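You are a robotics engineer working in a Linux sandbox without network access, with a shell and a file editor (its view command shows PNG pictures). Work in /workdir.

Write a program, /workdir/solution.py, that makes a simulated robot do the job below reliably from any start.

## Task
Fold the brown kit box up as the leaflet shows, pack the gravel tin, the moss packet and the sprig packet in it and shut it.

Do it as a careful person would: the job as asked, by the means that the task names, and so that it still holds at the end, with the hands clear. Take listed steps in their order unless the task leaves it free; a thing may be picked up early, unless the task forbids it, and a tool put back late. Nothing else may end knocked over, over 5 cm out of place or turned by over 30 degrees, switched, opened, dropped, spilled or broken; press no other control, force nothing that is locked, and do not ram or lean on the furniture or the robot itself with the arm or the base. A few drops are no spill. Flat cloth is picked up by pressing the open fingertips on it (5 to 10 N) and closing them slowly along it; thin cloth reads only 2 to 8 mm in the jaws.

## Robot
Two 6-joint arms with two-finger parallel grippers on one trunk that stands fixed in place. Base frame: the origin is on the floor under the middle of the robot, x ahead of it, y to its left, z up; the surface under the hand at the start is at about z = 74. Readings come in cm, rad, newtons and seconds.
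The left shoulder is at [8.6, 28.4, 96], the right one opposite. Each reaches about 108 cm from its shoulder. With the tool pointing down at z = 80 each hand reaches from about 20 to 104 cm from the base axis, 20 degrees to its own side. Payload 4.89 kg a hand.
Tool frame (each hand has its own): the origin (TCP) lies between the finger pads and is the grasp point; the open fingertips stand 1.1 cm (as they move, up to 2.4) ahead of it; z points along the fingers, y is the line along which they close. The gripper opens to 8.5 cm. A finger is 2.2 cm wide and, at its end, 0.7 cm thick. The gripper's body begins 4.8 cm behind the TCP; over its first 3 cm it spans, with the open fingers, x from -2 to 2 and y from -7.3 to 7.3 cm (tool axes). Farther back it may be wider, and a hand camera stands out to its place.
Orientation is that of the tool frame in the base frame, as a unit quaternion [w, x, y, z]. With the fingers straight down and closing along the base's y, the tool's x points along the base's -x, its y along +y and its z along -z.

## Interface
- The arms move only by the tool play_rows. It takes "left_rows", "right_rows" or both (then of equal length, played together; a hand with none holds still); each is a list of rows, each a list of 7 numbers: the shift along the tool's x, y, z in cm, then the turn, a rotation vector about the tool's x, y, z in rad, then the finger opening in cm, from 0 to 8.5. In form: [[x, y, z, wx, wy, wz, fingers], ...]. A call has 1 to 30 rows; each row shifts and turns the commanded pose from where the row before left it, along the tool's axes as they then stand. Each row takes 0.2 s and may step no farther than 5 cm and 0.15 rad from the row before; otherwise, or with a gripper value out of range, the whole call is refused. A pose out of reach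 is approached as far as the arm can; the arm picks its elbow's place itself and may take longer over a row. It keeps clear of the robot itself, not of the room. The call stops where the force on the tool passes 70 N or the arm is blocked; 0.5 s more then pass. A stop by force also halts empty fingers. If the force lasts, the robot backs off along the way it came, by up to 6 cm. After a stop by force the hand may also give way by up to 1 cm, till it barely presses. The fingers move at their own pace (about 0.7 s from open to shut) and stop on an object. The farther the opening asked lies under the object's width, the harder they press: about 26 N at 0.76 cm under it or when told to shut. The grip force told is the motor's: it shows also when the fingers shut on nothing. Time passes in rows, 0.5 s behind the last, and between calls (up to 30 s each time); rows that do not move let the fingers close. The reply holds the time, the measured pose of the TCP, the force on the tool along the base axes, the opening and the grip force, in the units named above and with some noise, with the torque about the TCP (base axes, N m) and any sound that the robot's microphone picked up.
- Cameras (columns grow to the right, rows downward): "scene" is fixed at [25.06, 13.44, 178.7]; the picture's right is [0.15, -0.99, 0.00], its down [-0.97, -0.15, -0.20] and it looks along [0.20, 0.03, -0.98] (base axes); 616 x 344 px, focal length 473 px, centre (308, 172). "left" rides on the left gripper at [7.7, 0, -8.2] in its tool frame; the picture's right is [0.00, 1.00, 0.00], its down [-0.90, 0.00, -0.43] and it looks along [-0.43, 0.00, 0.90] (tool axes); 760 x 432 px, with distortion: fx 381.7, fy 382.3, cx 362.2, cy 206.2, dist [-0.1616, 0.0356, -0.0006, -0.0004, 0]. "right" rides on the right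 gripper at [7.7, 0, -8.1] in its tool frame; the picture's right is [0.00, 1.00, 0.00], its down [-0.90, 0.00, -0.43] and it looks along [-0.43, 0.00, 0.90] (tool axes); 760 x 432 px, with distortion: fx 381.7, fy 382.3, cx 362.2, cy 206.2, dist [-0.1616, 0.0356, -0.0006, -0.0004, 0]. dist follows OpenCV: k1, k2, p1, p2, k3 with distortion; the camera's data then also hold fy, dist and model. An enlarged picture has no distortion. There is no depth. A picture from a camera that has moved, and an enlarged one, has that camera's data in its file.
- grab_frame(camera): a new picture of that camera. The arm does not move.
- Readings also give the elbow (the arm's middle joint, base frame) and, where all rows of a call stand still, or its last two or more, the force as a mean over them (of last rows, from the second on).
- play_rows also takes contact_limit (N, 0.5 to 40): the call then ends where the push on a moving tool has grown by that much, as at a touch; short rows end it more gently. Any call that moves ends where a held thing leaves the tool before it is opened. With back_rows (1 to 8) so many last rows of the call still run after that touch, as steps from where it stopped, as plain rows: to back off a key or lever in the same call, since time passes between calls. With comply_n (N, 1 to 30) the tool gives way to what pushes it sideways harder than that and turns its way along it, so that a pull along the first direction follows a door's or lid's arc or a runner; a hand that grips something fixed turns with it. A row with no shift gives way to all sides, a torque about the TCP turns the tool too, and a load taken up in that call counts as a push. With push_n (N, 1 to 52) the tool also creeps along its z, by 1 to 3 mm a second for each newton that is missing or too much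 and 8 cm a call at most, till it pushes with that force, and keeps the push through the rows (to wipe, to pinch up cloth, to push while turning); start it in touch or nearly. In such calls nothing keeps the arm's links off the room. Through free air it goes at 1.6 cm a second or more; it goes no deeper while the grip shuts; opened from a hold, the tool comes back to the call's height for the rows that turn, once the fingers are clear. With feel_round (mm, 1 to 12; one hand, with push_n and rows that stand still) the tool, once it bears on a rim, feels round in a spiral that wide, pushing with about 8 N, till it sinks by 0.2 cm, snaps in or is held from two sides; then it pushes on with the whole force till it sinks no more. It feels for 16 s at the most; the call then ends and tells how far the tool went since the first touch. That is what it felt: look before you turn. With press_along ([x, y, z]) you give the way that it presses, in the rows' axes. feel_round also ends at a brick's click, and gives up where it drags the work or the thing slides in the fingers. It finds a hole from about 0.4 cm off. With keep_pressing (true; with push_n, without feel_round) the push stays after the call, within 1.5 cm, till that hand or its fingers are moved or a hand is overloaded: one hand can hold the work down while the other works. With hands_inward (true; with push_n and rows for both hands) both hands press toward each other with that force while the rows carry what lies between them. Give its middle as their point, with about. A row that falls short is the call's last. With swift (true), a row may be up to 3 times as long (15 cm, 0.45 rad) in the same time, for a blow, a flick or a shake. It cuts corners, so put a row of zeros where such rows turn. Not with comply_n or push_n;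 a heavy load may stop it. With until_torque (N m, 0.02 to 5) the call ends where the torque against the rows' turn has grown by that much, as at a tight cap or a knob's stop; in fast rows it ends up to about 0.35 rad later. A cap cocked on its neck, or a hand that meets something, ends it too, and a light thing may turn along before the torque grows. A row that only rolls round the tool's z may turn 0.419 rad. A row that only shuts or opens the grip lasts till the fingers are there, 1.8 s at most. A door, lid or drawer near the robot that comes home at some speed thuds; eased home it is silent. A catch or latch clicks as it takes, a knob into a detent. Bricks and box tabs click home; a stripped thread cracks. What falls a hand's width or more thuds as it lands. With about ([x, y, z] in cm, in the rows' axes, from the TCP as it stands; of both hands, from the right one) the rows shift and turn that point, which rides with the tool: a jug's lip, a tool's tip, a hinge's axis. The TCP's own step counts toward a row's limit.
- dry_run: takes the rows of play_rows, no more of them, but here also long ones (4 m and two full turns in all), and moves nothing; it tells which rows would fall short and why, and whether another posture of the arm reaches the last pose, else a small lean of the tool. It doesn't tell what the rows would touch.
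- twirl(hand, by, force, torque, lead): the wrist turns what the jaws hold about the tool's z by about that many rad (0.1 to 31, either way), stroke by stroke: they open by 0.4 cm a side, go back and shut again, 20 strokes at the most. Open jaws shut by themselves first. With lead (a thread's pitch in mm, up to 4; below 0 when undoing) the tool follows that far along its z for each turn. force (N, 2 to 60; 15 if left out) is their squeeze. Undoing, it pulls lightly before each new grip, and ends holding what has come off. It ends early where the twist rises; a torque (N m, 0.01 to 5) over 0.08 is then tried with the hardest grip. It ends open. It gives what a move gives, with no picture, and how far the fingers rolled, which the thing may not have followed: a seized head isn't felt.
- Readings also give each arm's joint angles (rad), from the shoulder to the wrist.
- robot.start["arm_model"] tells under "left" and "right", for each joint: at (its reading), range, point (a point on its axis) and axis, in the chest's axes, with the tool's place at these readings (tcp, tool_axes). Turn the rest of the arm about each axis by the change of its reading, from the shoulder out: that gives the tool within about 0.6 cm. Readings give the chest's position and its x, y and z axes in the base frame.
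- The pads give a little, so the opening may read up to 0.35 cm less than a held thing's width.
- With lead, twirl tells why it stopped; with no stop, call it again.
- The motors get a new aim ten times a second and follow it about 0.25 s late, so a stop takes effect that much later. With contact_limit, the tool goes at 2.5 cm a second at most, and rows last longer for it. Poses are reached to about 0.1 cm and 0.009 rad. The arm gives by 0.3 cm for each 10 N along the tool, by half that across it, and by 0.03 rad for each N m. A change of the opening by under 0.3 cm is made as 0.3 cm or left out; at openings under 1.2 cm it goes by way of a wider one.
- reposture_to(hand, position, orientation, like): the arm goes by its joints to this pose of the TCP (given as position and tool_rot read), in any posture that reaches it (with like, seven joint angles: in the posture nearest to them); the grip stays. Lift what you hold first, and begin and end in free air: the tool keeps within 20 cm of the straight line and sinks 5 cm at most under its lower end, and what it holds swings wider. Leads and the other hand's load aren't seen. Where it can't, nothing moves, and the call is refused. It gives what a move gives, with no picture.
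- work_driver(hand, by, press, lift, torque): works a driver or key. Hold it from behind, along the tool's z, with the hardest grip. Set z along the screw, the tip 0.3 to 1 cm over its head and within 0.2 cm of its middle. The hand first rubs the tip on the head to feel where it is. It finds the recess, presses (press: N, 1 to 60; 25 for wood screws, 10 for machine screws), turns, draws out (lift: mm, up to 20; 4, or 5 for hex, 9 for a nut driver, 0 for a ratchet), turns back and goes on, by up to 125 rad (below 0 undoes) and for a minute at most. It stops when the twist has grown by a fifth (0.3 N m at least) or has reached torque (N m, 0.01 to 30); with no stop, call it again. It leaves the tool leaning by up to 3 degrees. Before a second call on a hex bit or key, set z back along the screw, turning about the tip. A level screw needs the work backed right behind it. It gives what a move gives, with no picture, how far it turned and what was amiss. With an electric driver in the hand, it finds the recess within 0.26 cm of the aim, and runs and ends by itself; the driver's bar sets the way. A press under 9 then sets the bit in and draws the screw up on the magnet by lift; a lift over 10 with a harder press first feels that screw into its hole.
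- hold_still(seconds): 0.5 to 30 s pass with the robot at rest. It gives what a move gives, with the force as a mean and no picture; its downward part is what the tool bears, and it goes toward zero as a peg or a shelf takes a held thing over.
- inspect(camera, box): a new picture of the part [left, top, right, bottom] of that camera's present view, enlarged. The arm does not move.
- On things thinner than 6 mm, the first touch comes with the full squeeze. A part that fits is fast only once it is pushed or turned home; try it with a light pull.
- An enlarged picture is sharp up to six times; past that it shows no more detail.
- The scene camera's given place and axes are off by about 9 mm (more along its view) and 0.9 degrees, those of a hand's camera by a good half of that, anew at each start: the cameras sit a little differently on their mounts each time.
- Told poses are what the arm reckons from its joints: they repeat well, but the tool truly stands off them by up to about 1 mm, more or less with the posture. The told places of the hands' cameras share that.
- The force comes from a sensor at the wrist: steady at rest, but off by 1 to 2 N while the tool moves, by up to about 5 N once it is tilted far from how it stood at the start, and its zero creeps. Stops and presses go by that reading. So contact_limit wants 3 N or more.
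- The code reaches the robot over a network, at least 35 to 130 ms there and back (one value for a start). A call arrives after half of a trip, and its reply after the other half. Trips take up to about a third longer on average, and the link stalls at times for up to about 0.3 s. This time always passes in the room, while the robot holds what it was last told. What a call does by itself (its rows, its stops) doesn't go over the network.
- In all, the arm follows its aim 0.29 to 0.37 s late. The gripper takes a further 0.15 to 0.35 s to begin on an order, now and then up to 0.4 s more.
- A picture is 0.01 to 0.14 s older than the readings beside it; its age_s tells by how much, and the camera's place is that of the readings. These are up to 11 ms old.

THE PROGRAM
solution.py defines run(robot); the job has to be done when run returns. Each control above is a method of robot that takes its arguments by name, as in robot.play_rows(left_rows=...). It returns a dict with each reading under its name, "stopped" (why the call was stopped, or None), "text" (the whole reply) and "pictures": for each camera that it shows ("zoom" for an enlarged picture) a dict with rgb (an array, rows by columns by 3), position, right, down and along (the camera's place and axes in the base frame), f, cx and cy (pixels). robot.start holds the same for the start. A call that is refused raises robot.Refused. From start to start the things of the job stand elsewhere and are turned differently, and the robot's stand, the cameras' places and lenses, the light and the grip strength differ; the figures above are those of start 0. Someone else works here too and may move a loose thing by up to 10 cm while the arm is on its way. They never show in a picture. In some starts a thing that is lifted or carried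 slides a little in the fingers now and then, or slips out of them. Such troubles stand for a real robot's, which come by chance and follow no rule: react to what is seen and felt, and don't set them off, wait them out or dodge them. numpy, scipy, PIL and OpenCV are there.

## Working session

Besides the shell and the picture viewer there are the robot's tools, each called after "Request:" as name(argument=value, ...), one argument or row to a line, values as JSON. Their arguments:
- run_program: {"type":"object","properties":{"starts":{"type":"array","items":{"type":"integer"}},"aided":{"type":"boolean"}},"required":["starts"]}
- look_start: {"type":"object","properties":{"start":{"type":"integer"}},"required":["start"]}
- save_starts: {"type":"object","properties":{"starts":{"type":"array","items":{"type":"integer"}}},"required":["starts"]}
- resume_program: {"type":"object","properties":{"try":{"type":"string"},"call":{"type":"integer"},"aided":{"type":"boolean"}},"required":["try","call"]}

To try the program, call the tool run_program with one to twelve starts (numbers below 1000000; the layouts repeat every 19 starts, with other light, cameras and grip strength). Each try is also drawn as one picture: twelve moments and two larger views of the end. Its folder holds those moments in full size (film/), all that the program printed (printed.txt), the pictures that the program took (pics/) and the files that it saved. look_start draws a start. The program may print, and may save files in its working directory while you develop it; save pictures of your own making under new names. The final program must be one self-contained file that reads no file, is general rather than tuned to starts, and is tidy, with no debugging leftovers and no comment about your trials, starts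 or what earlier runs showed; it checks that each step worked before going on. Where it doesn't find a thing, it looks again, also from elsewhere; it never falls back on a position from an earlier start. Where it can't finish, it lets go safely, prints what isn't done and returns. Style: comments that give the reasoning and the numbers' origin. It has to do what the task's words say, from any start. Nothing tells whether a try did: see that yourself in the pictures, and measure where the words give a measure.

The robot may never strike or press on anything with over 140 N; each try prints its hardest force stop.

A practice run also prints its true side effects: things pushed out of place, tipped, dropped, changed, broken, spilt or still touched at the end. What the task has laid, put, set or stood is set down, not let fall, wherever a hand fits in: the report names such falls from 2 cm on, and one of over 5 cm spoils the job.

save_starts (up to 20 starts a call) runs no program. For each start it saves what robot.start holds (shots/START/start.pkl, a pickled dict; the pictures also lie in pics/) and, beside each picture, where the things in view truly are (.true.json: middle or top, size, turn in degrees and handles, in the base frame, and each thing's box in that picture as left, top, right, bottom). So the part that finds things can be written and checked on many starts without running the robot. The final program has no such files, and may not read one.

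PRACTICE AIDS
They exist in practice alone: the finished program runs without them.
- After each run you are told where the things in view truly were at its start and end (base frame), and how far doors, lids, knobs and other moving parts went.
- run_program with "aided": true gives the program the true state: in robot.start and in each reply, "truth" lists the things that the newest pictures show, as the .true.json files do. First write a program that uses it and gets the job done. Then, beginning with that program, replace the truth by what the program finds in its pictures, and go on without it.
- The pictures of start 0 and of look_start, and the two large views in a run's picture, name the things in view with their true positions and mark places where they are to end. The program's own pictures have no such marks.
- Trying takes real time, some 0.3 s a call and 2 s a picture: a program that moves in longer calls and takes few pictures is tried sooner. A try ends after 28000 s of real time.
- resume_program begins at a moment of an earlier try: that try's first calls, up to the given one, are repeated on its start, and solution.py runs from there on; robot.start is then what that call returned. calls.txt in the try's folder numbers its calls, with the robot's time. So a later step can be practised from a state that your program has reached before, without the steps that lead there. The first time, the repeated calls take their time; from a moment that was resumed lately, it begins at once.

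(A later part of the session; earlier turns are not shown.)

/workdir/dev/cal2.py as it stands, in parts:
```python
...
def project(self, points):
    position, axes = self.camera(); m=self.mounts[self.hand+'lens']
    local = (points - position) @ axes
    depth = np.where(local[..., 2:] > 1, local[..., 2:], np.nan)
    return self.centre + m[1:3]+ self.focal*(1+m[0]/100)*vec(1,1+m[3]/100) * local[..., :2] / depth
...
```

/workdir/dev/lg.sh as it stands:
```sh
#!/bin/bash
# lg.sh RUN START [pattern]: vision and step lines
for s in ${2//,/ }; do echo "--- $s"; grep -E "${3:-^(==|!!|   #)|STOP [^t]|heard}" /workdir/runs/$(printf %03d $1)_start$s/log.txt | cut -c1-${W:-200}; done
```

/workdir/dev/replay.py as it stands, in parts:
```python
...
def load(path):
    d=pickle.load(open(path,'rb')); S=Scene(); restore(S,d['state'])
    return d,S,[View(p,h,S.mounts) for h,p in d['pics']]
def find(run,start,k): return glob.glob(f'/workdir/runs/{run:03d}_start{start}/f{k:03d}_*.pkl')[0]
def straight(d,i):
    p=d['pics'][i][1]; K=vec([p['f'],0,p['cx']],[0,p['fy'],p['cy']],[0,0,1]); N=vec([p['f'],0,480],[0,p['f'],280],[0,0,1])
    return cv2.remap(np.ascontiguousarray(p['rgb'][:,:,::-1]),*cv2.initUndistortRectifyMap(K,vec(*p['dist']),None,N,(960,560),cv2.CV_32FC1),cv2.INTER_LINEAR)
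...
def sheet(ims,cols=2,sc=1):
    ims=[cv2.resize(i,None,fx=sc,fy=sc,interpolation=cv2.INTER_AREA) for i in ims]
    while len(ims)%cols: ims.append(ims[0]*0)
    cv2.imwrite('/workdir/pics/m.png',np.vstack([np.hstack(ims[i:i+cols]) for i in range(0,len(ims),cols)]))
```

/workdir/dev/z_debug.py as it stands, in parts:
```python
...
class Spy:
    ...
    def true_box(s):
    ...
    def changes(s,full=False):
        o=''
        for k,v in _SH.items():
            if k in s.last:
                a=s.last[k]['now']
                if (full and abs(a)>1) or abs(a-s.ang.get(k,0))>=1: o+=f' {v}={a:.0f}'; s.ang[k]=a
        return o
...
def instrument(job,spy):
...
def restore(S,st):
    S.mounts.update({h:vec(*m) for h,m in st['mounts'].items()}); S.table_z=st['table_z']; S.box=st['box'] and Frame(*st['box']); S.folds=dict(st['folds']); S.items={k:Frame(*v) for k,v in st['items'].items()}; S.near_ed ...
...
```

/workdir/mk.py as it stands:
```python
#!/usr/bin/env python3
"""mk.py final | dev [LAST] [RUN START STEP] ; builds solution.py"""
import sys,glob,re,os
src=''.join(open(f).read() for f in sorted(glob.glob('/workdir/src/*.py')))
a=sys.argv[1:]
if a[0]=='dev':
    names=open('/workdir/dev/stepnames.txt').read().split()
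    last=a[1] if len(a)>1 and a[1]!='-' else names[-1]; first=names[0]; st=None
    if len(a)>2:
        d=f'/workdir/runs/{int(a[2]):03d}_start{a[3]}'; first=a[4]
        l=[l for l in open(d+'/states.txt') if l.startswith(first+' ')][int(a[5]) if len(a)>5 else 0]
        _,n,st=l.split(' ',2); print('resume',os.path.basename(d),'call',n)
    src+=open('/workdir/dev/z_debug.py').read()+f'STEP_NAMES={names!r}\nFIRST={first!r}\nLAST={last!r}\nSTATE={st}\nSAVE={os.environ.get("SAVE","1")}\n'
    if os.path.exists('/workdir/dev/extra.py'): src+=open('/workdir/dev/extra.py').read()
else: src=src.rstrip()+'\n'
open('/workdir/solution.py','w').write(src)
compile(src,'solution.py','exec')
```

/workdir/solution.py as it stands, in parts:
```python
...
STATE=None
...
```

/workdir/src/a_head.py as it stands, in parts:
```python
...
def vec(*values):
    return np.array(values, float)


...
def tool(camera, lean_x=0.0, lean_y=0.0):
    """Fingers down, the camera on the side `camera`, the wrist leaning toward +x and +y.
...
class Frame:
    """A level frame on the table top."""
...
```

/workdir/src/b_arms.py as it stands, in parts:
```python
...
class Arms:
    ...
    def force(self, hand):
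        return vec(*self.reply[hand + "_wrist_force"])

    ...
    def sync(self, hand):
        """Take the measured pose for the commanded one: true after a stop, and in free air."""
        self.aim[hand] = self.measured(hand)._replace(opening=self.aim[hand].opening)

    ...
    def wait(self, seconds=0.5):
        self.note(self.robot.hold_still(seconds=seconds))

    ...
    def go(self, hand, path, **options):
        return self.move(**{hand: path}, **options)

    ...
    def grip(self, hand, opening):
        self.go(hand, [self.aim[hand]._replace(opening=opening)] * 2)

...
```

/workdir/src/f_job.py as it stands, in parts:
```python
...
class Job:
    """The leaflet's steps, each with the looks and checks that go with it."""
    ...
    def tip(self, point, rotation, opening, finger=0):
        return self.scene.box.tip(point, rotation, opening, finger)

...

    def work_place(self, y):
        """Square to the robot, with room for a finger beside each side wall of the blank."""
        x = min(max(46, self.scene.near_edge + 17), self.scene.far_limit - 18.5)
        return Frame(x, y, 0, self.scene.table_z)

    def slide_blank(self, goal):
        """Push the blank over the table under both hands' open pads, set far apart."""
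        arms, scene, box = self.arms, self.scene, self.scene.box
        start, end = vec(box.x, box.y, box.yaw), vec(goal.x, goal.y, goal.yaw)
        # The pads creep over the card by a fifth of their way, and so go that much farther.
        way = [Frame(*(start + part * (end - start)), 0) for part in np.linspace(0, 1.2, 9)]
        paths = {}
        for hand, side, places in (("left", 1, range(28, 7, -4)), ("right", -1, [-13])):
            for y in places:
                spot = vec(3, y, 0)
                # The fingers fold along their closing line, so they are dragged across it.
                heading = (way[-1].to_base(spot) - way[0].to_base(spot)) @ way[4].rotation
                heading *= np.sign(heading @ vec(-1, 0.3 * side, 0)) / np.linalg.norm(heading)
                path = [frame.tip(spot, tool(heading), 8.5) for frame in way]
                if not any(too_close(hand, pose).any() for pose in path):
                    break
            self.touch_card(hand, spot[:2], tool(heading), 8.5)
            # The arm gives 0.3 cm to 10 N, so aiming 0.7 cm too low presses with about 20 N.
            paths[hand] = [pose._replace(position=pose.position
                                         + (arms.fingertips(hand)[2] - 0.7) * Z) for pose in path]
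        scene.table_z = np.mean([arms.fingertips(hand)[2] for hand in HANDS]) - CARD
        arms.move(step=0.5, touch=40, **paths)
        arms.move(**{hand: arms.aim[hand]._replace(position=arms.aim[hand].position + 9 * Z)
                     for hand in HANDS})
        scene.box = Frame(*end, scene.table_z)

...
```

```bash
cd /workdir; dev/lg.sh 58 14,8,15 'fit_box|measure|!!|STOP [^t]'; ./mk.py dev raise_back_wall
```

```text
--- 14
   #5 measure_room edge 29.5 far 74.0 leaflet [87.4, 13.1, 87.3] -87.0 
   #6 fit_box [50.37  9.59 34.01] z74.00 err [ 0.27 -0.01  0.03] 
   #7 fit_box [50.1   9.91 28.96] z74.01 err [ 0.44 -0.26 -0.43] 
   #8 fit_box [50.15  9.74 29.6 ] z74.01 err [ 0.49 -0.44  0.16] 
  37    76 play l[17.25 27.35  6.44] w8.52 F[0 0 0] r[-6.59 -6.03  6.43] w8.52 F[0 0 0] off[ -3.08   4.7  -30.5 ] STOP stopped in row 3 (right hand): the held thing left the tool; the comma
   #9 fit_box [47.25 13.78 -0.69] z74.01 err [ 0.19 -0.66  0.19] 
  50   105 play l[ 1.54 38.02  7.13] w8.52 F[ 0 -1  0] r[ 2.14 -3.21  7.2 ] w8.52 F[0 0 0] off[-0.99  9.69  0.97] STOP stopped in row 3 (left hand): the held thing left the tool; the comman
   #10 fit_box [46.44 22.88  0.26] z74.01 err [ 0.18 -0.59 -0.02] 
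--- 8
   #5 measure_room edge 20.0 far 69.5 leaflet [77.5, 27.7, 87.3] -90.0 
   #6 fit_box [ 38.98  19.03 -37.69] z74.00 err [ 0.44 -0.53 -0.27] 
  21    42 play l[-14.1   30.75   6.41] w8.53 F[0 0 0] r[15.13  1.81  6.38] w8.53 F[0 0 1] off[ 5.71  4.59 35.22] STOP stopped in row 3 (left hand): the held thing left the tool; the comman
   #7 fit_box [45.32 23.35 -2.97] z74.01 err [ 0.63 -0.28 -0.51] 
   #8 fit_box [45.4  23.33 -3.2 ] z74.01 err [ 0.71 -0.29 -0.73] 
  38    68 play l[ 1.63 31.3   7.1 ] w8.53 F[-1  0  0] r[ 4.42 -9.59  7.18] w8.53 F[ 0  0 -1] off[-0.01  2.94  3.85] STOP stopped in row 3 (left hand): the held thing left the tool; the comman
   #9 fit_box [46.12 25.96  0.2 ] z74.01 err [ 0.73 -0.31 -0.46] 
--- 15
   #5 measure_room edge 35.5 far 74.0 leaflet [86.2, 13.7, 87.3] -88.0 
   #6 fit_box [48.62 11.32 23.55] z74.00 err [-0.85 -0.32  0.05] 
  21    47 play l[22.08 25.75  6.46] w8.53 F[0 0 0] r[  2.59 -10.36   6.45] w8.53 F[ 0  0 -1] off[  5.16   4.38 -25.35] STOP stopped in row 3 (left hand): the held thing left the tool; the comman
   #7 fit_box [53.36 15.72 -1.7 ] z74.00 err [-0.43  0.03  0.1 ] 
   #8 fit_box [53.15 15.74 -2.06] z74.00 err [-0.64  0.04 -0.26] 
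  38    79 play l[ 0.75 35.53  6.39] w8.53 F[ 1  0 -1] r[ 2.54 -5.29  6.33] w8.53 F[ 0  1 -1] off[0.14 6.49 3.21] STOP stopped in row 3 (left hand): the held thing left the tool; the comman
   #9 fit_box [52.86 22.28  0.96] z73.98 err [-0.43  0.05 -0.19] 
```

Request:
run_program(
  starts=[0],
  aided=true,
)

```text
start 0: the program ran to its end; ended at 221 s after 110 calls; force stops 0; side effects: refill is still touched; picture: runs/059_start0/film.png
truly, at the start (base frame, cm): brown kit box middle [42.5, 22.5, 74.1], turned -8.0 degrees; gravel tin middle [48.6, -15.0, 75.0], turned -128.0 degrees; brown kit box inside top [42.5, 22.7, 74.3], turned -8.0 degrees; moss packet middle [36.6, -18.9, 75.0], turned 28.0 degrees; sprig packet middle [67.0, -2.5, 75.0], turned -123.0 degrees; leaflet middle [77.9, 28.3, 87.3], turned -91.0 degrees; brown kit box right lid wing middle [56.8, 45.1, 74.1], turned to 0.0 degrees (shut 90.0, open 0.0); brown kit box right back ear middle [56.0, 32.9, 74.1], turned to 0.0 degrees (shut 90.0, open 0.0); brown kit box lid middle [46.0, 46.4, 74.1], turned to 0.0 degrees (shut 90.0, open 0.0); brown kit box back wall middle [44.3, 34.7, 74.1], turned to -0.0 degrees (shut 90.0, open 0.0); brown kit box right side middle [54.2, 20.8, 74.1], turned to 0.0 degrees (shut 90.0, open 0.0); brown kit box lid flap middle [47.7, 57.6, 74.1], turned to 0.0 degrees (shut 90.0, open 0.0); brown kit box right front ear middle [52.4, 8.6, 74.1], turned to -0.0 degrees (shut 90.0, open 0.0); brown kit box left lid wing middle [35.4, 48.3, 74.1], turned to 0.0 degrees (shut 90.0, open 0.0); brown kit box left back ear middle [32.6, 36.4, 74.1], turned to 0.0 degrees (shut 90.0, open 0.0); brown kit box inner wall middle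 [39.8, 4.4, 74.1], turned to -0.0 degrees (shut 90.0, open 0.0)
truly, at the end (base frame, cm): brown kit box middle [45.0, 22.1, 74.1], turned -2.0 degrees; brown kit box inside top [45.0, 22.3, 74.3], turned -2.0 degrees; moss packet middle [36.6, -18.9, 75.0], turned 28.0 degrees; sprig packet middle [67.0, -2.5, 75.0], turned -123.0 degrees; brown kit box back wall middle [45.5, 34.4, 74.1], turned to 0.2 degrees (shut 90.0, open 0.0); brown kit box right side middle [54.8, 21.7, 76.7], turned to 77.5 degrees (shut 90.0, open 0.0); brown kit box right back ear middle [55.2, 34.0, 76.7], turned to -0.1 degrees (shut 90.0, open 0.0); brown kit box left side middle [33.2, 22.5, 74.2], turned to 0.2 degrees (shut 90.0, open 0.0); brown kit box left back ear middle [33.7, 34.8, 74.2], turned to 0.2 degrees (shut 90.0, open 0.0); brown kit box inner wall middle [44.3, 3.9, 74.2], turned to 0.1 degrees (shut 90.0, open 0.0); brown kit box wall top middle [44.5, 6.8, 74.2], turned to -0.1 degrees (shut 90.0, open 0.0); brown kit box front wall middle [44.6, 9.8, 74.2], turned to -0.0 degrees (shut 90.0, open 0.0); brown kit box right front ear middle [54.3, 9.5, 76.7], turned to 0.0 degrees (shut 90.0, open 0.0); brown kit box lid middle [46.0, 46.2, 74.2], turned to -0.2 degrees (shut 90.0, open 0.0); brown kit box left front ear middle [32.8, 10.3, 74.2], turned to -0.0 degrees (shut 90.0, open 0.0); brown kit box left lid wing middle [35.2, 47.0, 74.2], turned to 0.0 degrees (shut 90.0, open 0.0)
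truly, parts that move: brown kit box right lid wing turns from 90 (shut) to 0 (open) degrees: 0 at the start, 0 to 0.1 on the way, 0.1 at the end; brown kit box right back ear turns from 90 (shut) to 0 (open) degrees: 0 at the start, -0.1 to 0.1 on the way, -0.1 at the end; brown kit box lid turns from 90 (shut) to 0 (open) degrees: 0 at the start, -0.2 to 0 on the way, -0.2 at the end; brown kit box back wall turns from 90 (shut) to 0 (open) degrees: -0 at the start, -0 to 0.2 on the way, 0.2 at the end; brown kit box right side turns from 90 (shut) to 0 (open) degrees: 0 at the start, 0 to 133.2 on the way, 77.5 at the end; brown kit box lid flap turns from 90 (shut) to 0 (open) degrees: 0 at the start, 0 to 0.1 on the way, 0.1 at the end; brown kit box right front ear turns from 90 (shut) to 0 (open) degrees: -0 at the start, -0 to -0 on the way, 0 at the end; brown kit box left lid wing turns from 90 (shut) to 0 (open) degrees: 0 at the start, 0 to 0 on the way, 0 at the end
TROUBLE the near side does not stay up
end 110 calls 221 s sim, 142 s real  FS=78
```

```bash
cd /workdir; sed -n '/== raise_sides/,$p' runs/059_start0/log.txt | cut -c1-170 | head -48
```

```text
== raise_sides call 52
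  53    76 play l[ 0.01  5.99 14.07] w3.56 F[0 1 0] r[ -0.09 -22.01  17.93] w8.51 F[0 0 0]
  54    77 hold
   #11 fit_box [44.83 22.08 -2.24] z73.98 err [-0.13  0.04 -0.11] 
  56    78 play l[0.09 3.96 9.08] w3.56 F[0 1 0]
  57    82 play l[0.06 4.03 1.58] w3.56 F[-1  1  0]
  58    84 play l[0.1  4.06 0.9 ] w3.56 F[0 1 0] STOP touch
  59    86 play l[0.13 4.05 0.82] w3.73 F[-4 -2 41]
  60    89 play r[11.03 -4.15  0.95] w8.51 F[0 0 0]
  61    91 play r[11.02 -4.17  0.35] w8.51 F[-1  0  1] STOP touch
  62    94 play r[10.24 -3.91  0.33] w8.56 F[14  1  0]
  63    94 play r[10.24 -3.91  0.34] w8.56 F[ 9 -1  2]
  64   101 play r[ 6.63 -3.97  4.95] w8.51 F[0 0 0] FS=25
  65   103 play r[10.8  -3.95  1.2 ] w8.51 F[0 0 0]
  66   107 play r[ 2.19 -3.93  3.85] w8.51 F[ 2 -1  4] FS=132
  67   114 hold
  68   117 play r[ 6.48 -3.98  9.23] w8.51 F[-1  0 -1] FS=78
  69   119 play r[  0.13 -18.01  15.82] w8.51 F[0 0 0]
  70   120 hold
   #12 fit_box [44.83 22.1  -2.42] z73.98 err [-0.13  0.04 -0.28] far side=78/77.6 
  72   122 play r[-10.77  -3.95   0.86] w8.51 F[0 0 1]
  73   125 play r[-10.83  -3.99  -0.01] w8.51 F[0 0 0]
  74   127 play r[-10.66  -3.92  -0.05] w8.56 F[-25  -1   2]
  75   128 play r[-10.66  -3.93  -0.04] w8.56 F[-18   1   1]
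  76   129 play r[-10.68  -3.95  -0.01] w8.56 F[-11   0   1]
  77   135 play r[-6.71 -3.95  5.34] w8.51 F[-1  0  0]
  78   137 play r[-10.58  -3.95   1.14] w8.51 F[0 0 0]
  79   141 play r[-1.85 -3.95  3.57] w8.51 F[0 0 0]
  80   148 hold
  81   151 play r[-6.3  -3.96  9.24] w8.51 F[0 0 0]
  82   153 play r[  0.06 -17.95  15.86] w8.51 F[0 0 0]
  83   154 hold
   #13 fit_box [44.84 22.08 -2.43] z73.98 err [-0.16  0.02 -0.14] near side=4/0.1 
  85   156 play r[-10.83  -3.93   0.77] w8.51 F[0 0 0]
  86   158 play r[-10.78  -3.97  -0.12] w8.51 F[-1  0  1]
  87   161 play r[-10.67  -3.92  -0.11] w8.56 F[-29  -2   3]
  88   162 play r[-10.68  -3.93  -0.1 ] w8.56 F[-18  -2   2]
  89   163 play r[-10.68  -3.94  -0.1 ] w8.56 F[-10   0   1]
  90   168 play r[-6.74 -3.97  5.19] w8.51 F[0 0 0]
  91   170 play r[-10.66  -3.95   1.05] w8.51 F[0 0 0]
  92   175 play r[-1.92 -3.94  3.52] w8.51 F[0 0 1]
  93   181 hold
  94   184 play r[-6.37 -4.01  9.15] w8.51 F[0 0 0]
  95   186 play r[  0.1  -17.96  15.81] w8.51 F[0 0 0]
  96   187 hold
   #14 fit_box [44.88 22.11 -2.44] z73.98 err [-0.16  0.05 -0.31] near side=3/0.2 
  98   190 play r[-10.83  -3.98   0.69] w8.51 F[0 0 0]
  99   192 play r[-10.87  -3.91  -0.12] w8.51 F[0 0 1]
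```

```bash
cd /workdir; dev/lg.sh 59 0 'fit_box|measure|calib' | head; for s in 2 8 9 14 15 6; do grep measure runs/058_start$s/log.txt; done; grep -n "def measure_room" -A22 src/e_scene.py | tail -8
```

```text
--- 0
   #5 measure_room edge 28.5 far 68.5 leaflet [77.9, 28.3, 87.3] -91.0 
   #6 fit_box [42.66 22.65 -8.82] z74.00 err [ 0.18  0.15 -0.54] 
   #7 fit_box [42.67 22.66 -8.77] z74.00 err [ 0.18  0.16 -0.49] 
   #8 fit_box [45.16 22.27 -2.26] z73.98 err [ 0.19  0.24 -0.18] 
   #9 fit_box [45.19 22.24 -2.29] z73.98 err [ 0.23  0.21 -0.21] 
== calibrate call 32
   #10 calibrate [44.86 22.06 -2.33] z73.98 err [-0.11  0.03 -0.25] {'left': array([-0.07,  0.85,  0.58, -0.21, -0.4 , -0.24]), 'right': array([ 0.6 , -0.01, -0.38,  0.07, -0.41,  0.05])} 
   #11 fit_box [44.83 22.08 -2.24] z73.98 err [-0.13  0.04 -0.11] 
   #12 fit_box [44.83 22.1  -2.42] z73.98 err [-0.13  0.04 -0.28] far side=78/77.6 
   #5 measure_room edge 25.0 far 62.5 leaflet [72.2, 20.8, 87.3] -86.0 
   #5 measure_room edge 20.0 far 69.5 leaflet [77.5, 27.7, 87.3] -90.0 
   #5 measure_room edge 19.5 far 59.0 leaflet [68.3, 37.8, 87.3] -90.0 
   #5 measure_room edge 29.5 far 74.0 leaflet [87.4, 13.1, 87.3] -87.0 
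   #5 measure_room edge 35.5 far 74.0 leaflet [86.2, 13.7, 87.3] -88.0 
   #5 measure_room edge 34.5 far 74.0 leaflet [85.8, 9.8, 87.3] -96.0 
130-            table = table | (view.sample(view.colour["table"], pixels) > 0.5)
131-            free = free | table | (view.sample(things, pixels) > 0.5)
132-        self.near_edge = np.percentile(xs[table.argmax(axis=1)], 25)
133-        blocked = cv2.erode(np.uint8(~free), np.ones((3, 3))).astype(bool) & (xs > self.box.x)
134-        blocked[:, -1] = True
135-        self.far_limit = xs[blocked.argmax(axis=1)].min() - 0.5
136-
137-
```

```bash
cd /workdir; python3 - <<'E'
exec(open('dev/replay.py').read())
d,S,V=load(find(59,0,5))
ims=[]
for i,v in enumerate(V):
    im=straight(d,i)
    for x in (26,28,30,32):
        p=v.project(vec([x,-20,74],[x,62,74]))
        if not np.isnan(p).any(): cv2.line(im,tuple(np.int32(p[0])),tuple(np.int32(p[1])),(0,0,255) if x==30 else (255,255,0),1)
    ims.append(im)
sheet(ims,2,0.7)
E
```

```text
(no output)
```

View /workdir/pics/m.png

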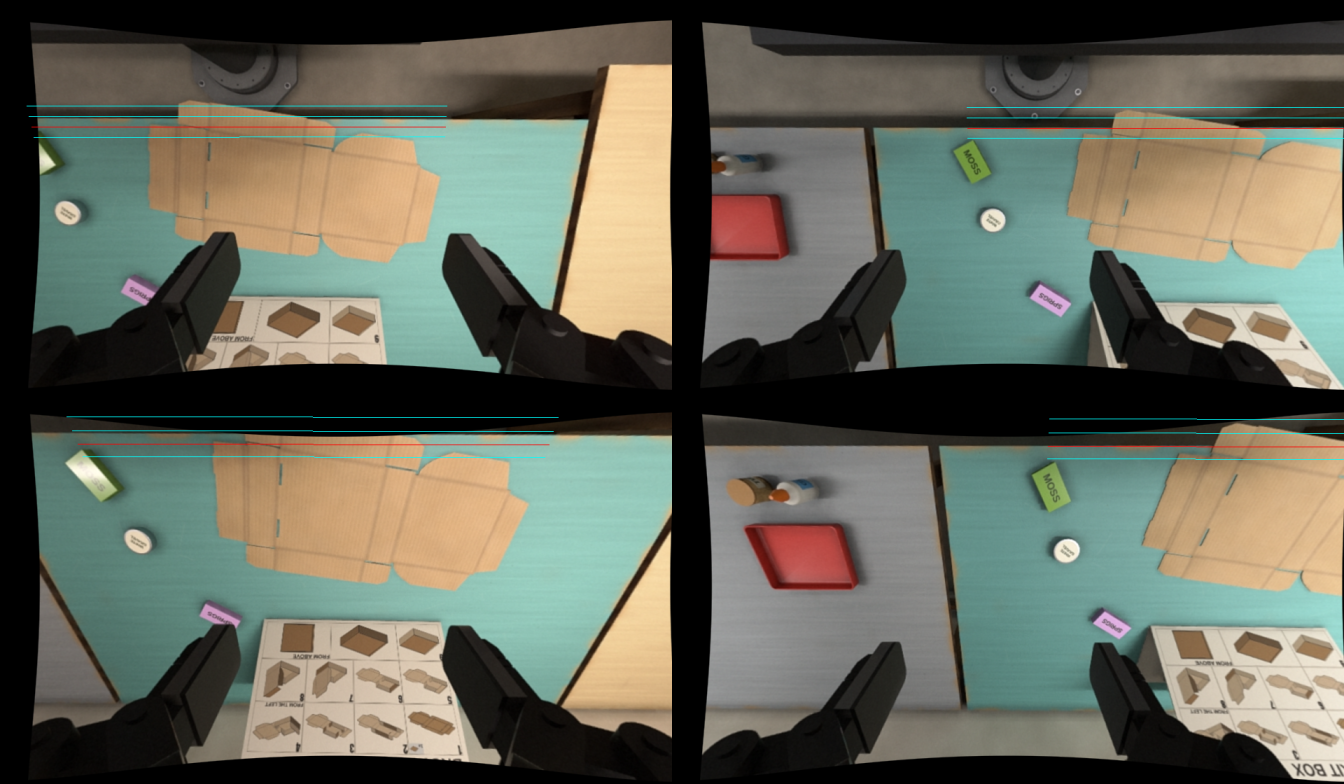

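```bash
cd /workdir; python3 - <<'E'
p='src/f_job.py'; s=open(p).read()
a=s.index('    def work_place('); b=s.index('    def slide_blank(')
s=s[:a]+'''    def work_place(self, y):
        """Square to the robot, at a handy 46 cm if that leaves table beside each side wall.

        A finger needs 16 cm from the middle; 3 cm more are for the errors of seeing and sliding.
        """
        near, far = self.scene.near_edge, self.scene.far_limit
        room = min(19, (far - near) / 2)
        return Frame(np.clip(46, near + room, far - room), y, 0, self.scene.table_z)

'''+s[b:]
open(p,'w').write(s)
E
./mk.py dev raise_back_wall
```

```text
(no output)
```

Request:
run_program(
  starts=[0],
  aided=true,
)

```text
start 0: the program ran to its end; ended at 304 s after 147 calls; force stops 0; side effects: none; picture: runs/060_start0/film.png
truly, at the start (base frame, cm): brown kit box middle [42.5, 22.5, 74.1], turned -8.0 degrees; gravel tin middle [48.6, -15.0, 75.0], turned -128.0 degrees; brown kit box inside top [42.5, 22.7, 74.3], turned -8.0 degrees; moss packet middle [36.6, -18.9, 75.0], turned 28.0 degrees; sprig packet middle [67.0, -2.5, 75.0], turned -123.0 degrees; leaflet middle [77.9, 28.3, 87.3], turned -91.0 degrees; brown kit box right lid wing middle [56.8, 45.1, 74.1], turned to 0.0 degrees (shut 90.0, open 0.0); brown kit box right back ear middle [56.0, 32.9, 74.1], turned to 0.0 degrees (shut 90.0, open 0.0); brown kit box lid middle [46.0, 46.4, 74.1], turned to 0.0 degrees (shut 90.0, open 0.0); brown kit box back wall middle [44.3, 34.7, 74.1], turned to -0.0 degrees (shut 90.0, open 0.0); brown kit box right side middle [54.2, 20.8, 74.1], turned to 0.0 degrees (shut 90.0, open 0.0); brown kit box lid flap middle [47.7, 57.6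, 74.1], turned to 0.0 degrees (shut 90.0, open 0.0); brown kit box right front ear middle [52.4, 8.6, 74.1], turned to -0.0 degrees (shut 90.0, open 0.0); brown kit box left lid wing middle [35.4, 48.3, 74.1], turned to 0.0 degrees (shut 90.0, open 0.0); brown kit box left back ear middle [32.6, 36.4, 74.1], turned to 0.0 degrees (shut 90.0, open 0.0); brown kit box inner wall middle [39.8, 4.4, 74.1], turned to -0.0 degrees (shut 90.0, open 0.0)
truly, at the end (base frame, cm): brown kit box middle [46.7, 22.1, 74.1], turned -2.0 degrees; gravel tin middle [48.6, -15.0, 75.0], turned -128.0 degrees; brown kit box inside top [46.7, 22.3, 74.3], turned -2.0 degrees; moss packet middle [36.6, -18.9, 75.0], turned 28.0 degrees; sprig packet middle [67.0, -2.5, 75.0], turned -123.0 degrees; brown kit box inner wall middle [46.3, 11.5, 80.1], turned to 61.4 degrees (shut 90.0, open 0.0); brown kit box wall top middle [46.2, 9.1, 78.6], turned to 40.6 degrees (shut 90.0, open 0.0); brown kit box right back ear middle [53.9, 31.7, 77.3], turned to 78.8 degrees (shut 90.0, open 0.0); brown kit box front wall middle [46.3, 10.8, 76.2], turned to 51.1 degrees (shut 90.0, open 0.0); brown kit box left front ear middle [39.3, 12.5, 77.4], turned to 79.6 degrees (shut 90.0, open 0.0); brown kit box right side middle [56.4, 21.8, 76.8], turned to 77.9 degrees (shut 90.0, open 0.0); brown kit box right front ear middle [53.2, 12.0, 77.3], turned to 78.4 degrees (shut 90.0, open 0.0); brown kit box back wall middle [47.1, 34.4, 74.2], turned to 0.1 degrees (shut 90.0, open 0.0); brown kit box left side middle [36.9, 22.5, 76.7], turned to 75.2 degrees (shut 90.0, open 0.0); brown kit box left back ear middle [40.0, 32.3, 77.4], turned to 77.4 degrees (shut 90.0, open 0.0); brown kit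 box right lid wing middle [58.4, 46.2, 74.2], turned to 0.1 degrees (shut 90.0, open 0.0)
truly, parts that move: brown kit box right lid wing turns from 90 (shut) to 0 (open) degrees: 0 at the start, 0 to 0.1 on the way, 0.1 at the end; brown kit box right back ear turns from 90 (shut) to 0 (open) degrees: 0 at the start, -0.1 to 135.1 on the way, 78.8 at the end; brown kit box lid turns from 90 (shut) to 0 (open) degrees: 0 at the start, -0.3 to 0 on the way, -0.1 at the end; brown kit box back wall turns from 90 (shut) to 0 (open) degrees: -0 at the start, -0 to 7.4 on the way, 0.1 at the end; brown kit box right side turns from 90 (shut) to 0 (open) degrees: 0 at the start, 0 to 133 on the way, 77.9 at the end; brown kit box lid flap turns from 90 (shut) to 0 (open) degrees: 0 at the start, 0 to 0.1 on the way, 0.1 at the end; brown kit box right front ear turns from 90 (shut) to 0 (open) degrees: -0 at the start, -0 to 134.2 on the way, 78.4 at the end; brown kit box left lid wing turns from 90 (shut) to 0 (open) degrees: 0 at the start, 0 to 0.1 on the way, 0 at the end
TROUBLE the tabs have not clicked into their slots
end 147 calls 304 s sim, 202 s real  NS=75 FS=78 NFE=80 FFE=78 NBE=77 FBE=79 FW=51 WT=41 IW=61
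```

```bash
cd /workdir; sed -n '/== fold_front_ears/,$p' runs/060_start0/log.txt | cut -c1-190
```

```text
== fold_front_ears call 80 NS=75 FS=78
  81   155 play r[ 11.99 -13.56   3.04] w0.00 F[0 0 0]
  82   160 play r[ 5.46 -6.96  2.94] w0.00 F[-1  0  0] FFE=134
  83   166 hold
  84   169 play r[  6.35 -12.42   9.97] w0.00 F[-1  0  0] FFE=78
  85   170 play r[ -0.03 -18.03  15.97] w8.49 F[0 0 0]
  86   171 hold
   #13 fit_box [46.46 22.01 -1.74] z73.98 err [-0.1   0.05 -0.22] far front ear=86/78.3 
  88   174 play r[-12.08 -13.53   2.95] w0.00 F[0 0 0]
  89   178 play r[-5.61 -6.98  3.  ] w0.00 F[ 0 -1  0] NFE=136
  90   185 hold
  91   188 play r[ -6.5  -12.44  10.01] w0.00 F[0 0 0] NS=74 NFE=80
  92   189 play r[ -0.04 -18.01  16.02] w8.51 F[0 0 0]
  93   190 hold
   #14 fit_box [46.49 22.04 -1.83] z73.98 err [-0.13  0.08 -0.16] near front ear=85/79.6 
  95   191 play l[-0.09  3.88  8.59] w3.40 F[ 0  1 -1] STOP stopped in row 3 (left hand): the held thing left the tool; the comman
  96   192 play l[-0.12  3.85 12.85] w3.40 F[-1  1 -1]
== fold_back_ears call 96 NS=74 FS=77 NFE=80 FFE=78
  97   194 play l[ 0.17 29.94 18.01] w8.51 F[0 0 0] r[-0.08 -4.01 13.94] w6.00 F[ 1 -1  0]
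  98   195 hold
   #15 fit_box [46.55 22.17 -1.7 ] z73.98 err [-0.02  0.21 -0.13] 
 100   196 play r[-0.07 -1.93  9.03] w6.00 F[ 1 -1  0]
 101   200 play r[-0.07 -1.95  1.48] w6.00 F[ 1 -1  0]
 102   202 play r[-0.06 -1.99  0.87] w6.00 F[ 1 -1  1] STOP touch
 103   204 play r[-0.02 -1.97  0.81] w6.33 F[-2 -4 30]
 104   207 play l[12.07 13.47  3.1 ] w0.00 F[0 0 1]
 105   212 play l[5.59 6.89 3.05] w0.00 F[0 1 1] FBE=135
 106   218 hold
 107   221 play l[ 6.54 12.33 10.06] w0.00 F[0 0 0] FBE=79
 108   223 play l[ 0.12 29.93 18.13] w8.51 F[0 0 1]
 109   224 hold
   #16 fit_box [46.57 22.19 -1.67] z73.98 err [-0.01  0.15  0.01] far back ear=82/79.0 
 111   227 play l[-12.65  13.58   3.05] w0.00 F[-1  0  0] NBE=2
 112   232 play l[-5.69  7.08  3.09] w0.00 F[0 0 0] NBE=132
 113   238 hold
 114   241 play l[-6.93 12.45 10.09] w0.00 F[0 0 0] NBE=78
 115   243 play l[ 0.2  30.02 18.1 ] w8.51 F[1 1 1]
 116   244 hold
   #17 fit_box [46.58 22.21 -1.63] z73.98 err [-0.06  0.17 -0.1 ] near back ear=82/77.6 
 118   245 play r[-0.13 -1.89  9.23] w5.08 F[ 1 -1  0] STOP stopped in row 3 (right hand): the held thing left the tool; the comma
 119   246 play r[-0.09 -1.99 12.71] w6.00 F[ 1 -1  0]
== roll_front_wall call 119 NS=74 FS=76 NFE=80 FFE=78 NBE=78 FBE=79
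 120   249 play l[10.16  4.03 11.96] w4.05 F[0 1 0] r[  0.   -21.96  18.06] w8.51 F[-1  0  0]
 121   250 hold
   #18 fit_box [46.46 22.07 -1.7 ] z73.98 err [-0.18  0.03 -0.18] 
 123   253 play r[ -1.03 -24.95  12.07] w0.00 F[ 0 -1  0]
 124   254 play l[10.08  2.1   7.97] w4.05 F[ 0  1 -1]
 125   257 play l[10.08  2.17  2.25] w4.05 F[0 2 0]
 126   260 play l[9.35 2.04 2.24] w0.28 F[0 1 0] FS=90
 127   262 play l[9.34 2.55 3.48] w0.28 F[1 0 0] BW=7 tilt9
 128   265 play r[ -1.06 -20.31   0.84] w0.00 F[ 1 -1  0] tilt9
 129   267 play l[9.34 2.06 2.31] w0.28 F[1 2 0] FW=11 WT=6 IW=5 BW=0
 130   269 play l[9.37 2.11 2.26] w0.28 F[-3  1 14]
 131   276 play r[-1.06 -6.89  7.81] w0.00 F[-1 -4  3] NFE=103 FFE=90 FW=91 WT=43 IW=13
 132   277 play r[-1.06 -6.2   7.09] w0.00 F[ 0 -5  4] NS=77 NFE=109 WT=57
 133   278 play r[-1.01 -5.67  6.42] w0.00 F[ 0 -6  6] NS=82 NFE=114 FFE=98 WT=67
 134   280 play r[-1.03 -6.5   6.44] w1.45 F[0 1 5] NFE=112 FFE=90 FW=90 WT=69
 135   281 play r[-1.05 -7.29  6.39] w2.88 F[1 1 4] WT=71
 136   282 play r[-1.08 -8.01  6.36] w4.39 F[1 1 4] NS=83 WT=72 IW=10
 137   285 play r[-1.05 -8.11  2.17] w4.39 F[-1  0  3] NS=88 NFE=89 FW=88 WT=77 IW=66
 138   286 play r[-1.1  -8.41  1.71] w3.04 F[0 2 2] WT=79 IW=74
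 139   288 play r[-1.01 -8.86  1.68] w2.07 F[-1  3 -1] WT=82 IW=82 off[ 0.26 -0.05 -0.12]
 140   289 play r[-1.09 -9.27  1.9 ] w0.92 F[ 0 -4 -3] FS=91 FW=90 WT=71 IW=109 off[ 0.28  0.05 -0.28] tilt1
 141   291 play r[-1.11 -9.28  2.1 ] w4.05 F[ 0 -1  0] WT=70 off[ 0.28  0.05 -0.28]
 142   293 play r[-1.11 -8.83  6.53] w0.00 F[-1  0  5] NS=80 NFE=84 FFE=88 FW=56 WT=44 IW=63 off[ 0.28  0.05 -0.28]
 143   298 play r[-1.08 -8.46  6.28] w0.00 F[-2  0  2] NS=82 NFE=89 FW=60 WT=40 IW=70 off[ 0.28  0.05 -0.28] STOP touch
 144   300 hold off[ 0.28  0.03 -0.27]
 145   301 play r[-0.95 -8.94  9.89] w0.00 F[-1  0 -1] NS=75 NFE=80 FW=51 IW=61 off[ 0.28  0.03 -0.27]
 146   303 play l[9.36 2.09 1.66] w2.99 F[0 1 0] FS=78 FFE=78
 147   304 play l[9.36 6.6  9.48] w2.99 F[ 0  1 -1]
!! trouble in roll_front_wall : the tabs have not clicked into their slots
```

```bash
cd /workdir; for r in 029 030 031 032; do echo "== $r"; ls -d runs/${r}_*; cut -c1-200 runs/${r}_start0/printed.txt | tail -24; done; for r in 030 031 032; do echo "=== $r"; sed -n '/^def run/,$p' runs/${r}_start0/solution.py; done
```

```text
== 029
runs/029_start0
under   [ -1.05 -20.04   0.86] [ 0.9 -1.4 -0.2] LS=78 RS=90 LFE=84 RFE=90 FW=18 WT=1 IW=1 | [42.6, 22.7, 74.1] -9 t0
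fw90    [ -1.   -10.43   9.55] [ 1.  -2.1 -0.6] LS=77 RS=90 LFE=88 RFE=90 FW=85 WT=6 IW=5 | [42.6, 22.7, 74.1] -9 t0
iw20    [-1.04 -9.14  9.19] [ 1.3 -2.5  1.3] LS=77 RS=90 LFE=92 RFE=90 FW=90 WT=9 IW=8 | [42.6, 22.7, 74.1] -9 t0
iw40    [-1.02 -8.08  8.77] [-0.1 -3.7  3.6] LS=77 RS=90 LFE=93 RFE=93 FW=91 WT=20 IW=13 | [42.6, 22.7, 74.1] -9 t0
iw60    [-1.03 -7.08  8.03] [-0.8 -5.   3.6] LS=78 RS=90 LFE=97 RFE=106 FW=91 WT=35 IW=15 | [42.6, 22.7, 74.1] -9 t0
iw80    [-1.01 -5.99  7.03] [-0.1 -3.8  2.9] LS=81 RS=90 LFE=103 RFE=107 FW=91 WT=55 IW=15 | [42.6, 22.7, 74.1] -9 t0
iw100   [-1.07 -5.    5.8 ] [ 0.2 -3.5  6.3] LS=86 RS=90 LFE=106 RFE=108 FW=91 WT=72 IW=17 | [42.6, 22.7, 74.1] -9 t0
iw120   [-0.97 -4.72  4.64] [-0.8 -2.5 13. ] LS=86 RS=90 LFE=103 RFE=104 FW=91 WT=50 IW=57 | [42.6, 22.7, 74.1] -9 t0
iw140   [-1.03 -5.48  3.04] [-0.4  2.4  2.7] LS=88 RS=90 LFE=89 RFE=90 FW=87 WT=75 IW=58 | [42.6, 22.7, 74.1] -9 t0
iw160   [-0.97 -6.38  2.63] [0.3 5.7 0.3] LS=88 RS=90 LFE=89 RFE=90 FW=88 WT=75 IW=72 | [42.6, 22.6, 74.1] -9 t0
iw180   [-1.   -7.22  2.59] [ 0.3  7.6 -0.8] LS=88 RS=90 LFE=89 RFE=90 FW=88 WT=75 IW=87 | [42.6, 22.5, 74.1] -8 t0
(-0.3, 0) [-1.01 -7.28  2.7 ] [ 0.9  6.6 -0.9] LS=88 RS=90 LFE=89 RFE=90 FW=88 WT=74 IW=86 | [42.6, 22.5, 74.1] -8 t0
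(-0.3, -0.3) [-1.01 -7.28  2.64] [-0.6  2.7  3.9] LS=88 RS=90 LFE=89 RFE=90 FW=88 WT=75 IW=87 | [42.6, 22.5, 74.1] -8 t0
(-0.3, -0.6) [-0.98 -7.31  2.32] [0.4 3.5 4.9] LS=88 RS=90 LFE=90 RFE=90 FW=89 WT=77 IW=89 | [42.6, 22.5, 74.1] -8 t0
(-0.3, -0.9) [-1.05 -7.28  1.92] [0.4 3.2 3.4] LS=88 RS=90 LFE=90 RFE=90 FW=89 WT=77 IW=90 | [42.6, 22.5, 74.1] -8 t0
(-0.3, -1.2) [-1.04 -7.29  1.57] [-0.6  2.9  2.9] LS=88 RS=90 LFE=90 RFE=90 FW=89 WT=77 IW=92 | [42.6, 22.5, 74.1] -8 t0
(-0.3, -1.5) [-1.03 -7.28  1.54] [-1.4  2.   8.3] LS=88 RS=90 LFE=90 RFE=90 FW=89 WT=78 IW=92 | [42.6, 22.5, 74.1] -8 t0
back    [-1.01 -6.15  2.69] [-0.8  1.4  0.5] LS=88 RS=90 LFE=89 RFE=90 FW=87 WT=65 IW=77 | [42.6, 22.5, 74.1] -8 t0
== 030
runs/030_start0
0       [-1.   -6.04  7.04] [-0.  -3.1  2.8] LS=81 RS=90 LFE=103 RFE=107 FW=91 WT=56 IW=15 | [42.6, 22.7, 74.1] -9 t0
flat    [-1.01 -5.66  6.11] [-0.3 -3.8  5.6] LS=84 RS=90 LFE=107 RFE=109 FW=91 WT=68 IW=16 | [42.6, 22.7, 74.1] -9 t0
w1.4    [-0.99 -5.91  6.  ] [0.  1.2 4.1] LS=85 RS=90 LFE=103 RFE=90 FW=88 WT=73 IW=15 | [42.6, 22.7, 74.1] -9 t0
w2.8    [-1.03 -5.86  5.99] [-0.8  1.5  4.2] LS=86 RS=90 LFE=100 RFE=90 FW=87 WT=76 IW=14 | [42.6, 22.7, 74.1] -9 t0
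w4.0    [-1.03 -5.85  5.99] [-0.8  1.3  3.5] LS=86 RS=90 LFE=100 RFE=90 FW=88 WT=76 IW=13 | [42.6, 22.7, 74.1] -9 t0
z5.3    [-1.03 -6.    5.3 ] [-0.3  0.2  5.7] LS=89 RS=90 LFE=98 RFE=90 FW=87 WT=85 IW=14 | [42.6, 22.7, 74.1] -9 t0
STOPPED stopped in row 2 (right hand): the held thing left the tool; the commanded pose is now the measured one
z4.5    [-1.02 -5.99  4.66] [ 0.2 -0.6  2.9] LS=91 RS=90 LFE=95 RFE=90 FW=88 WT=95 IW=12 | [42.6, 22.7, 74.1] -9 t0
z3.7    [-1.02 -5.97  3.94] [-0.3  0.6  7.5] LS=92 RS=90 LFE=94 RFE=90 FW=89 WT=94 IW=24 | [42.6, 22.7, 74.1] -9 t0
z2.8    [-1.02 -6.06  2.86] [-0.5  0.3  4.5] LS=91 RS=90 LFE=91 RFE=90 FW=89 WT=98 IW=36 | [42.6, 22.7, 74.1] -9 t0
z1.9    [-1.03 -6.09  1.94] [-0.   0.9  3.9] LS=91 RS=90 LFE=90 RFE=90 FW=89 WT=98 IW=43 | [42.6, 22.7, 74.1] -9 t0
STOPPED stopped in row 2 (right hand): the held thing left the tool; the commanded pose is now the measured one
w3      [-1.03 -6.82  1.57] [1.2 2.2 0.9] LS=91 RS=90 LFE=90 RFE=90 FW=89 WT=97 IW=54 | [42.6, 22.7, 74.1] -9 t0
w2      [-0.97 -7.81  1.48] [1.5 7.7 3.2] LS=90 RS=90 LFE=90 RFE=90 FW=89 WT=97 IW=63 | [42.6, 22.6, 74.1] -9 t0
shut    [-0.95 -9.03  1.53] [-0.4  5.5  8. ] LS=90 RS=90 LFE=90 RFE=90 FW=89 WT=88 IW=76 | [42.6, 22.5, 74.1] -8 t0
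2.07
z0.9    [-0.94 -9.05  1.53] [-1.7  5.4 12.1] LS=90 RS=90 LFE=90 RFE=90 FW=89 WT=87 IW=77 | [42.6, 22.5, 74.1] -8 t0
z0.6    [-0.93 -9.06  1.53] [-2.3  3.  21.6] LS=90 RS=90 LFE=90 RFE=90 FW=89 WT=86 IW=78 | [42.6, 22.5, 74.1] -8 t0
z0.3    [-0.93 -9.07  1.53] [-3.1 -1.5 29.1] LS=90 RS=90 LFE=90 RFE=90 FW=89 WT=86 IW=79 | [42.6, 22.5, 74.1] -8 t0
== 031
runs/031_start0
0       [-1.07 -8.81  1.52] [-0.4  5.1  7.7] LS=90 RS=90 LFE=90 RFE=90 FW=89 WT=87 IW=77 | [42.6, 22.5, 74.1] -8 t0
z1.5    [-1.1  -8.85  1.54] [1.2 5.5 1.1] LS=90 RS=90 LFE=90 RFE=90 FW=89 WT=84 IW=81 | [42.6, 22.5, 74.1] -8 t0
2.0 []
z1.8    [-1.16 -9.18  1.68] [ 0.3 -2.3 -1.1] LS=88 RS=90 LFE=90 RFE=90 FW=90 WT=71 IW=109 | [42.6, 22.6, 74.2] -9 t0
0.92 []
z2.1    [-1.16 -9.15  1.86] [ 0.6 -1.4 -5.7] LS=88 RS=91 LFE=90 RFE=90 FW=90 WT=71 IW=109 BW=0 | [42.6, 22.7, 74.3] -9 t1
0.92 []
z1.8    [-1.13 -9.15  1.79] [-0.4 -0.7 -1.3] LS=88 RS=91 LFE=90 RFE=90 FW=90 WT=71 IW=109 | [42.6, 22.7, 74.3] -9 t1
0.92 []
z1.5    [-1.18 -9.11  1.66] [-3.8 -1.8  4. ] LS=88 RS=90 LFE=90 RFE=90 FW=90 WT=71 IW=109 | [42.6, 22.7, 74.2] -9 t0
0.92 []
z1.2    [-1.18 -9.11  1.65] [-4.3 -3.8 11.8] LS=88 RS=90 LFE=90 RFE=90 FW=90 WT=72 IW=109 | [42.6, 22.7, 74.1] -9 t0
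0.92 []
z0.9    [-1.17 -9.12  1.64] [-5.4 -5.6 18.6] LS=88 RS=90 LFE=90 RFE=90 FW=90 WT=72 IW=108 | [42.6, 22.7, 74.1] -9 t0
0.92 []
z0.6    [-1.17 -9.1   1.62] [-3.8 -6.7 24.9] LS=88 RS=90 LFE=90 RFE=90 FW=90 WT=74 IW=107 | [42.6, 22.7, 74.1] -9 t0
0.92 []
open    [-1.19 -9.13  1.27] [-0.6 -0.4  0.4] LS=88 RS=90 LFE=90 RFE=90 FW=90 WT=76 IW=103 | [42.6, 22.7, 74.1] -9 t0
up      [-1.14 -9.14  9.95] [-0.5 -0.3  0. ] LS=88 RS=90 LFE=90 RFE=90 FW=90 WT=76 IW=103 | [42.6, 22.7, 74.1] -9 t0
== 032
runs/032_start0
0       [-1.04 -9.34  9.95] [-0.2 -0.4 -0.2] LS=88 RS=90 LFE=90 RFE=90 FW=90 WT=77 IW=102 | [42.6, 22.7, 74.1] -9 t0
z5.8    [-0.96 -8.87  5.75] [-0.3 -0.1  0.2] LS=89 RS=90 LFE=90 RFE=90 FW=90 WT=77 IW=102 | [42.6, 22.7, 74.1] -9 t0
[]
z5.5    [-1.   -8.88  5.68] [-0.1 -0.2  3.8] LS=89 RS=90 LFE=90 RFE=90 FW=90 WT=80 IW=100 | [42.6, 22.7, 74.1] -9 t0
[]
z5.2    [-1.01 -8.83  5.64] [-1.1 -1.3 10.8] LS=89 RS=90 LFE=90 RFE=90 FW=90 WT=81 IW=98 | [42.6, 22.7, 74.1] -9 t0 heard: click, click
['heard: click, click']
z4.9    [-0.98 -8.76  5.63] [-1.7 -2.9 15. ] LS=89 RS=90 LFE=91 RFE=90 FW=90 WT=81 IW=98 | [42.6, 22.7, 74.1] -9 t0
[]
z4.6    [-0.98 -8.73  5.54] [-2.9 -2.1 20.6] LS=89 RS=90 LFE=91 RFE=90 FW=90 WT=89 IW=91 | [42.6, 22.7, 74.1] -9 t0
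[]
z4.3    [-0.98 -8.73  5.5 ] [-4.  -3.8 25.4] LS=89 RS=90 LFE=90 RFE=90 FW=90 WT=91 IW=88 | [42.6, 22.7, 74.1] -9 t0
[]
up      [-0.99 -8.86  9.95] [-0.4 -0.7 -0.2] LS=90 RS=90 LFE=90 RFE=90 FW=90 WT=94 IW=85 | [42.6, 22.7, 74.1] -9 t0
up      [-1.   -8.88  9.97] [-0.5 -0.4 -0.2] LS=90 RS=90 LFE=90 RFE=90 FW=90 WT=94 IW=85 | [42.6, 22.7, 74.1] -9 t0
up      [-0.99 -8.85  9.95] [-0.2 -0.5  0.1] LS=90 RS=90 LFE=90 RFE=90 FW=90 WT=94 IW=85 | [42.2, 22.8, 74.1] -9 t0
=== 030
def run(robot):
    b=Bot(robot); b.grip['left']=0; b.grip['right']=0; b.pic('scene'); b.wait(); B=true_box(b.last); h='right'
    X=-1; R=ytool(0); log(b,B,h,'0')
    b.go(right=W(B,(X,-5.6,6.0),R,0),step=0.4); log(b,B,h,'flat'); b.pic('right','s0')
    for w in (1.4,2.8,4.0):
        b.go(right=W(B,(X,-6.0,6.0),R,w,1),step=0.3); log(b,B,h,f'w{w}',1)
    b.pic('right','s1')
    for z in (5.3,4.5,3.7,2.8,1.9):
        b.go(right=W(B,(X,-6.1,z),R,w,1),step=0.4); log(b,B,h,f'z{z}',1)
        b.pic('right',f's2{60-z*10:.0f}')
    for w,z in ((3,1.5),(2,1.3)):
        b.go(right=W(B,(X,-10,z),R,w,-1),step=0.3); log(b,B,h,f'w{w}',1)
    b.go(right=W(B,(X,-9.32,1.2),R,0),step=0.3); b.wait(1); log(b,B,h,'shut'); print(b.last['right_grip_width'])
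    for z in (0.9,0.6,0.3):
        b.go(right=W(B,(X,-9.32,z),R,0),step=0.1); log(b,B,h,f'z{z}')
    b.pic('right','s3')
=== 031
def run(robot):
    b=Bot(robot); b.grip['left']=0; b.grip['right']=0; b.pic('scene'); b.wait(); B=true_box(b.last); h='right'
    X=-1; R=ytool(0); log(b,B,h,'0')
    b.cmd[h]=W(B,(X,-9.15,1.2),R,0)[:2]
    for z in (1.5,1.8,2.1,1.8,1.5,1.2,0.9,0.6):
        b.go(right=W(B,(X,-9.15,z),R,0),step=0.1); log(b,B,h,f'z{z}'); print(b.last['right_grip_width'],[l for l in b.last['text'].split('\n') if 'click' in l])
    b.pic('right','s3')
    b.go(right=[W(B,(X,-9.15,1.3),R,4)]*4); log(b,B,h,'open')
    b.go(right=W(B,(X,-9.15,10),R,4)); log(b,B,h,'up')
    b.pic('scene','s1'); b.pic('right','s2')
=== 032
def run(robot):
    b=Bot(robot); b.grip['left']=0; b.pic('scene'); b.wait(); B=true_box(b.last); h='right'
    X=-1; R=ytool(0); log(b,B,h,'0')
    b.go(right=[W(B,(X,-8.9,8),R,0)]*5+[W(B,(X,-8.9,6.2),R,0)])
    for z in (5.8,5.5,5.2,4.9,4.6,4.3):
        b.go(right=W(B,(X,-8.9,z),R,0),step=0.1); log(b,B,h,f'z{z}'); print([l for l in b.last['text'].split('\n') if not l.startswith(('left','right','chest','time'))])
    b.wait(6)
    b.go(right=W(B,(X,-8.9,10),R,0)); log(b,B,h,'up')
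    b.wait(5); log(b,B,h,'up')
    b.go(left=[(*b.cmd['left'],4)]*4); up(b,'left',8)
    b.wait(5); log(b,B,h,'up')
    b.pic('scene','s1'); b.pic('right','s2')
```

```bash
cd /workdir; cat > dev/xp.sh <<'E'
#!/bin/bash
# xp.sh RUN START STEP : builds an experiment from stdin (body of exp(job,A,S,spy)), with the state saved at STEP
{ cat <<'P'
def run(robot):
    spy=Spy(robot); job=Job(spy); instrument(job,spy); restore(job.scene,STATE); A=job.arms; S=job.scene
    def opening(**k):
        for h,w in k.items(): A.aim[h]=A.aim[h]._replace(opening=w)
    def truebox():
        spy.grab_frame(camera='scene'); A.wait(); S.box=Frame(*spy.true_box(),S.table_z)
    try:
P
sed 's/^/        /'
cat <<'P'
    except Trouble as e: print('TROUBLE',e)
    print('end',spy.n,spy.changes(True))
P
} > /workdir/dev/extra.py
cd /workdir; ./mk.py dev - $1 $2 $3 ${4:-0}; rm dev/extra.py
E
chmod +x dev/xp.sh
dev/xp.sh 60 0 roll_front_wall <<'E'
opening(left=0,right=0); A.wait(); R=tool(-X)
for z in (1.5,1.2,0.9,0.6,0.3,0,-0.3):
    A.go('right',job.tip((-1,-9.15,z),R,0),step=0.1)
    if A.force('right')[2]>52: break
A.wait(3); A.grip('right',4); A.sync('right'); A.wait(5)
E
```

```text
resume 060_start0 call 119
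```

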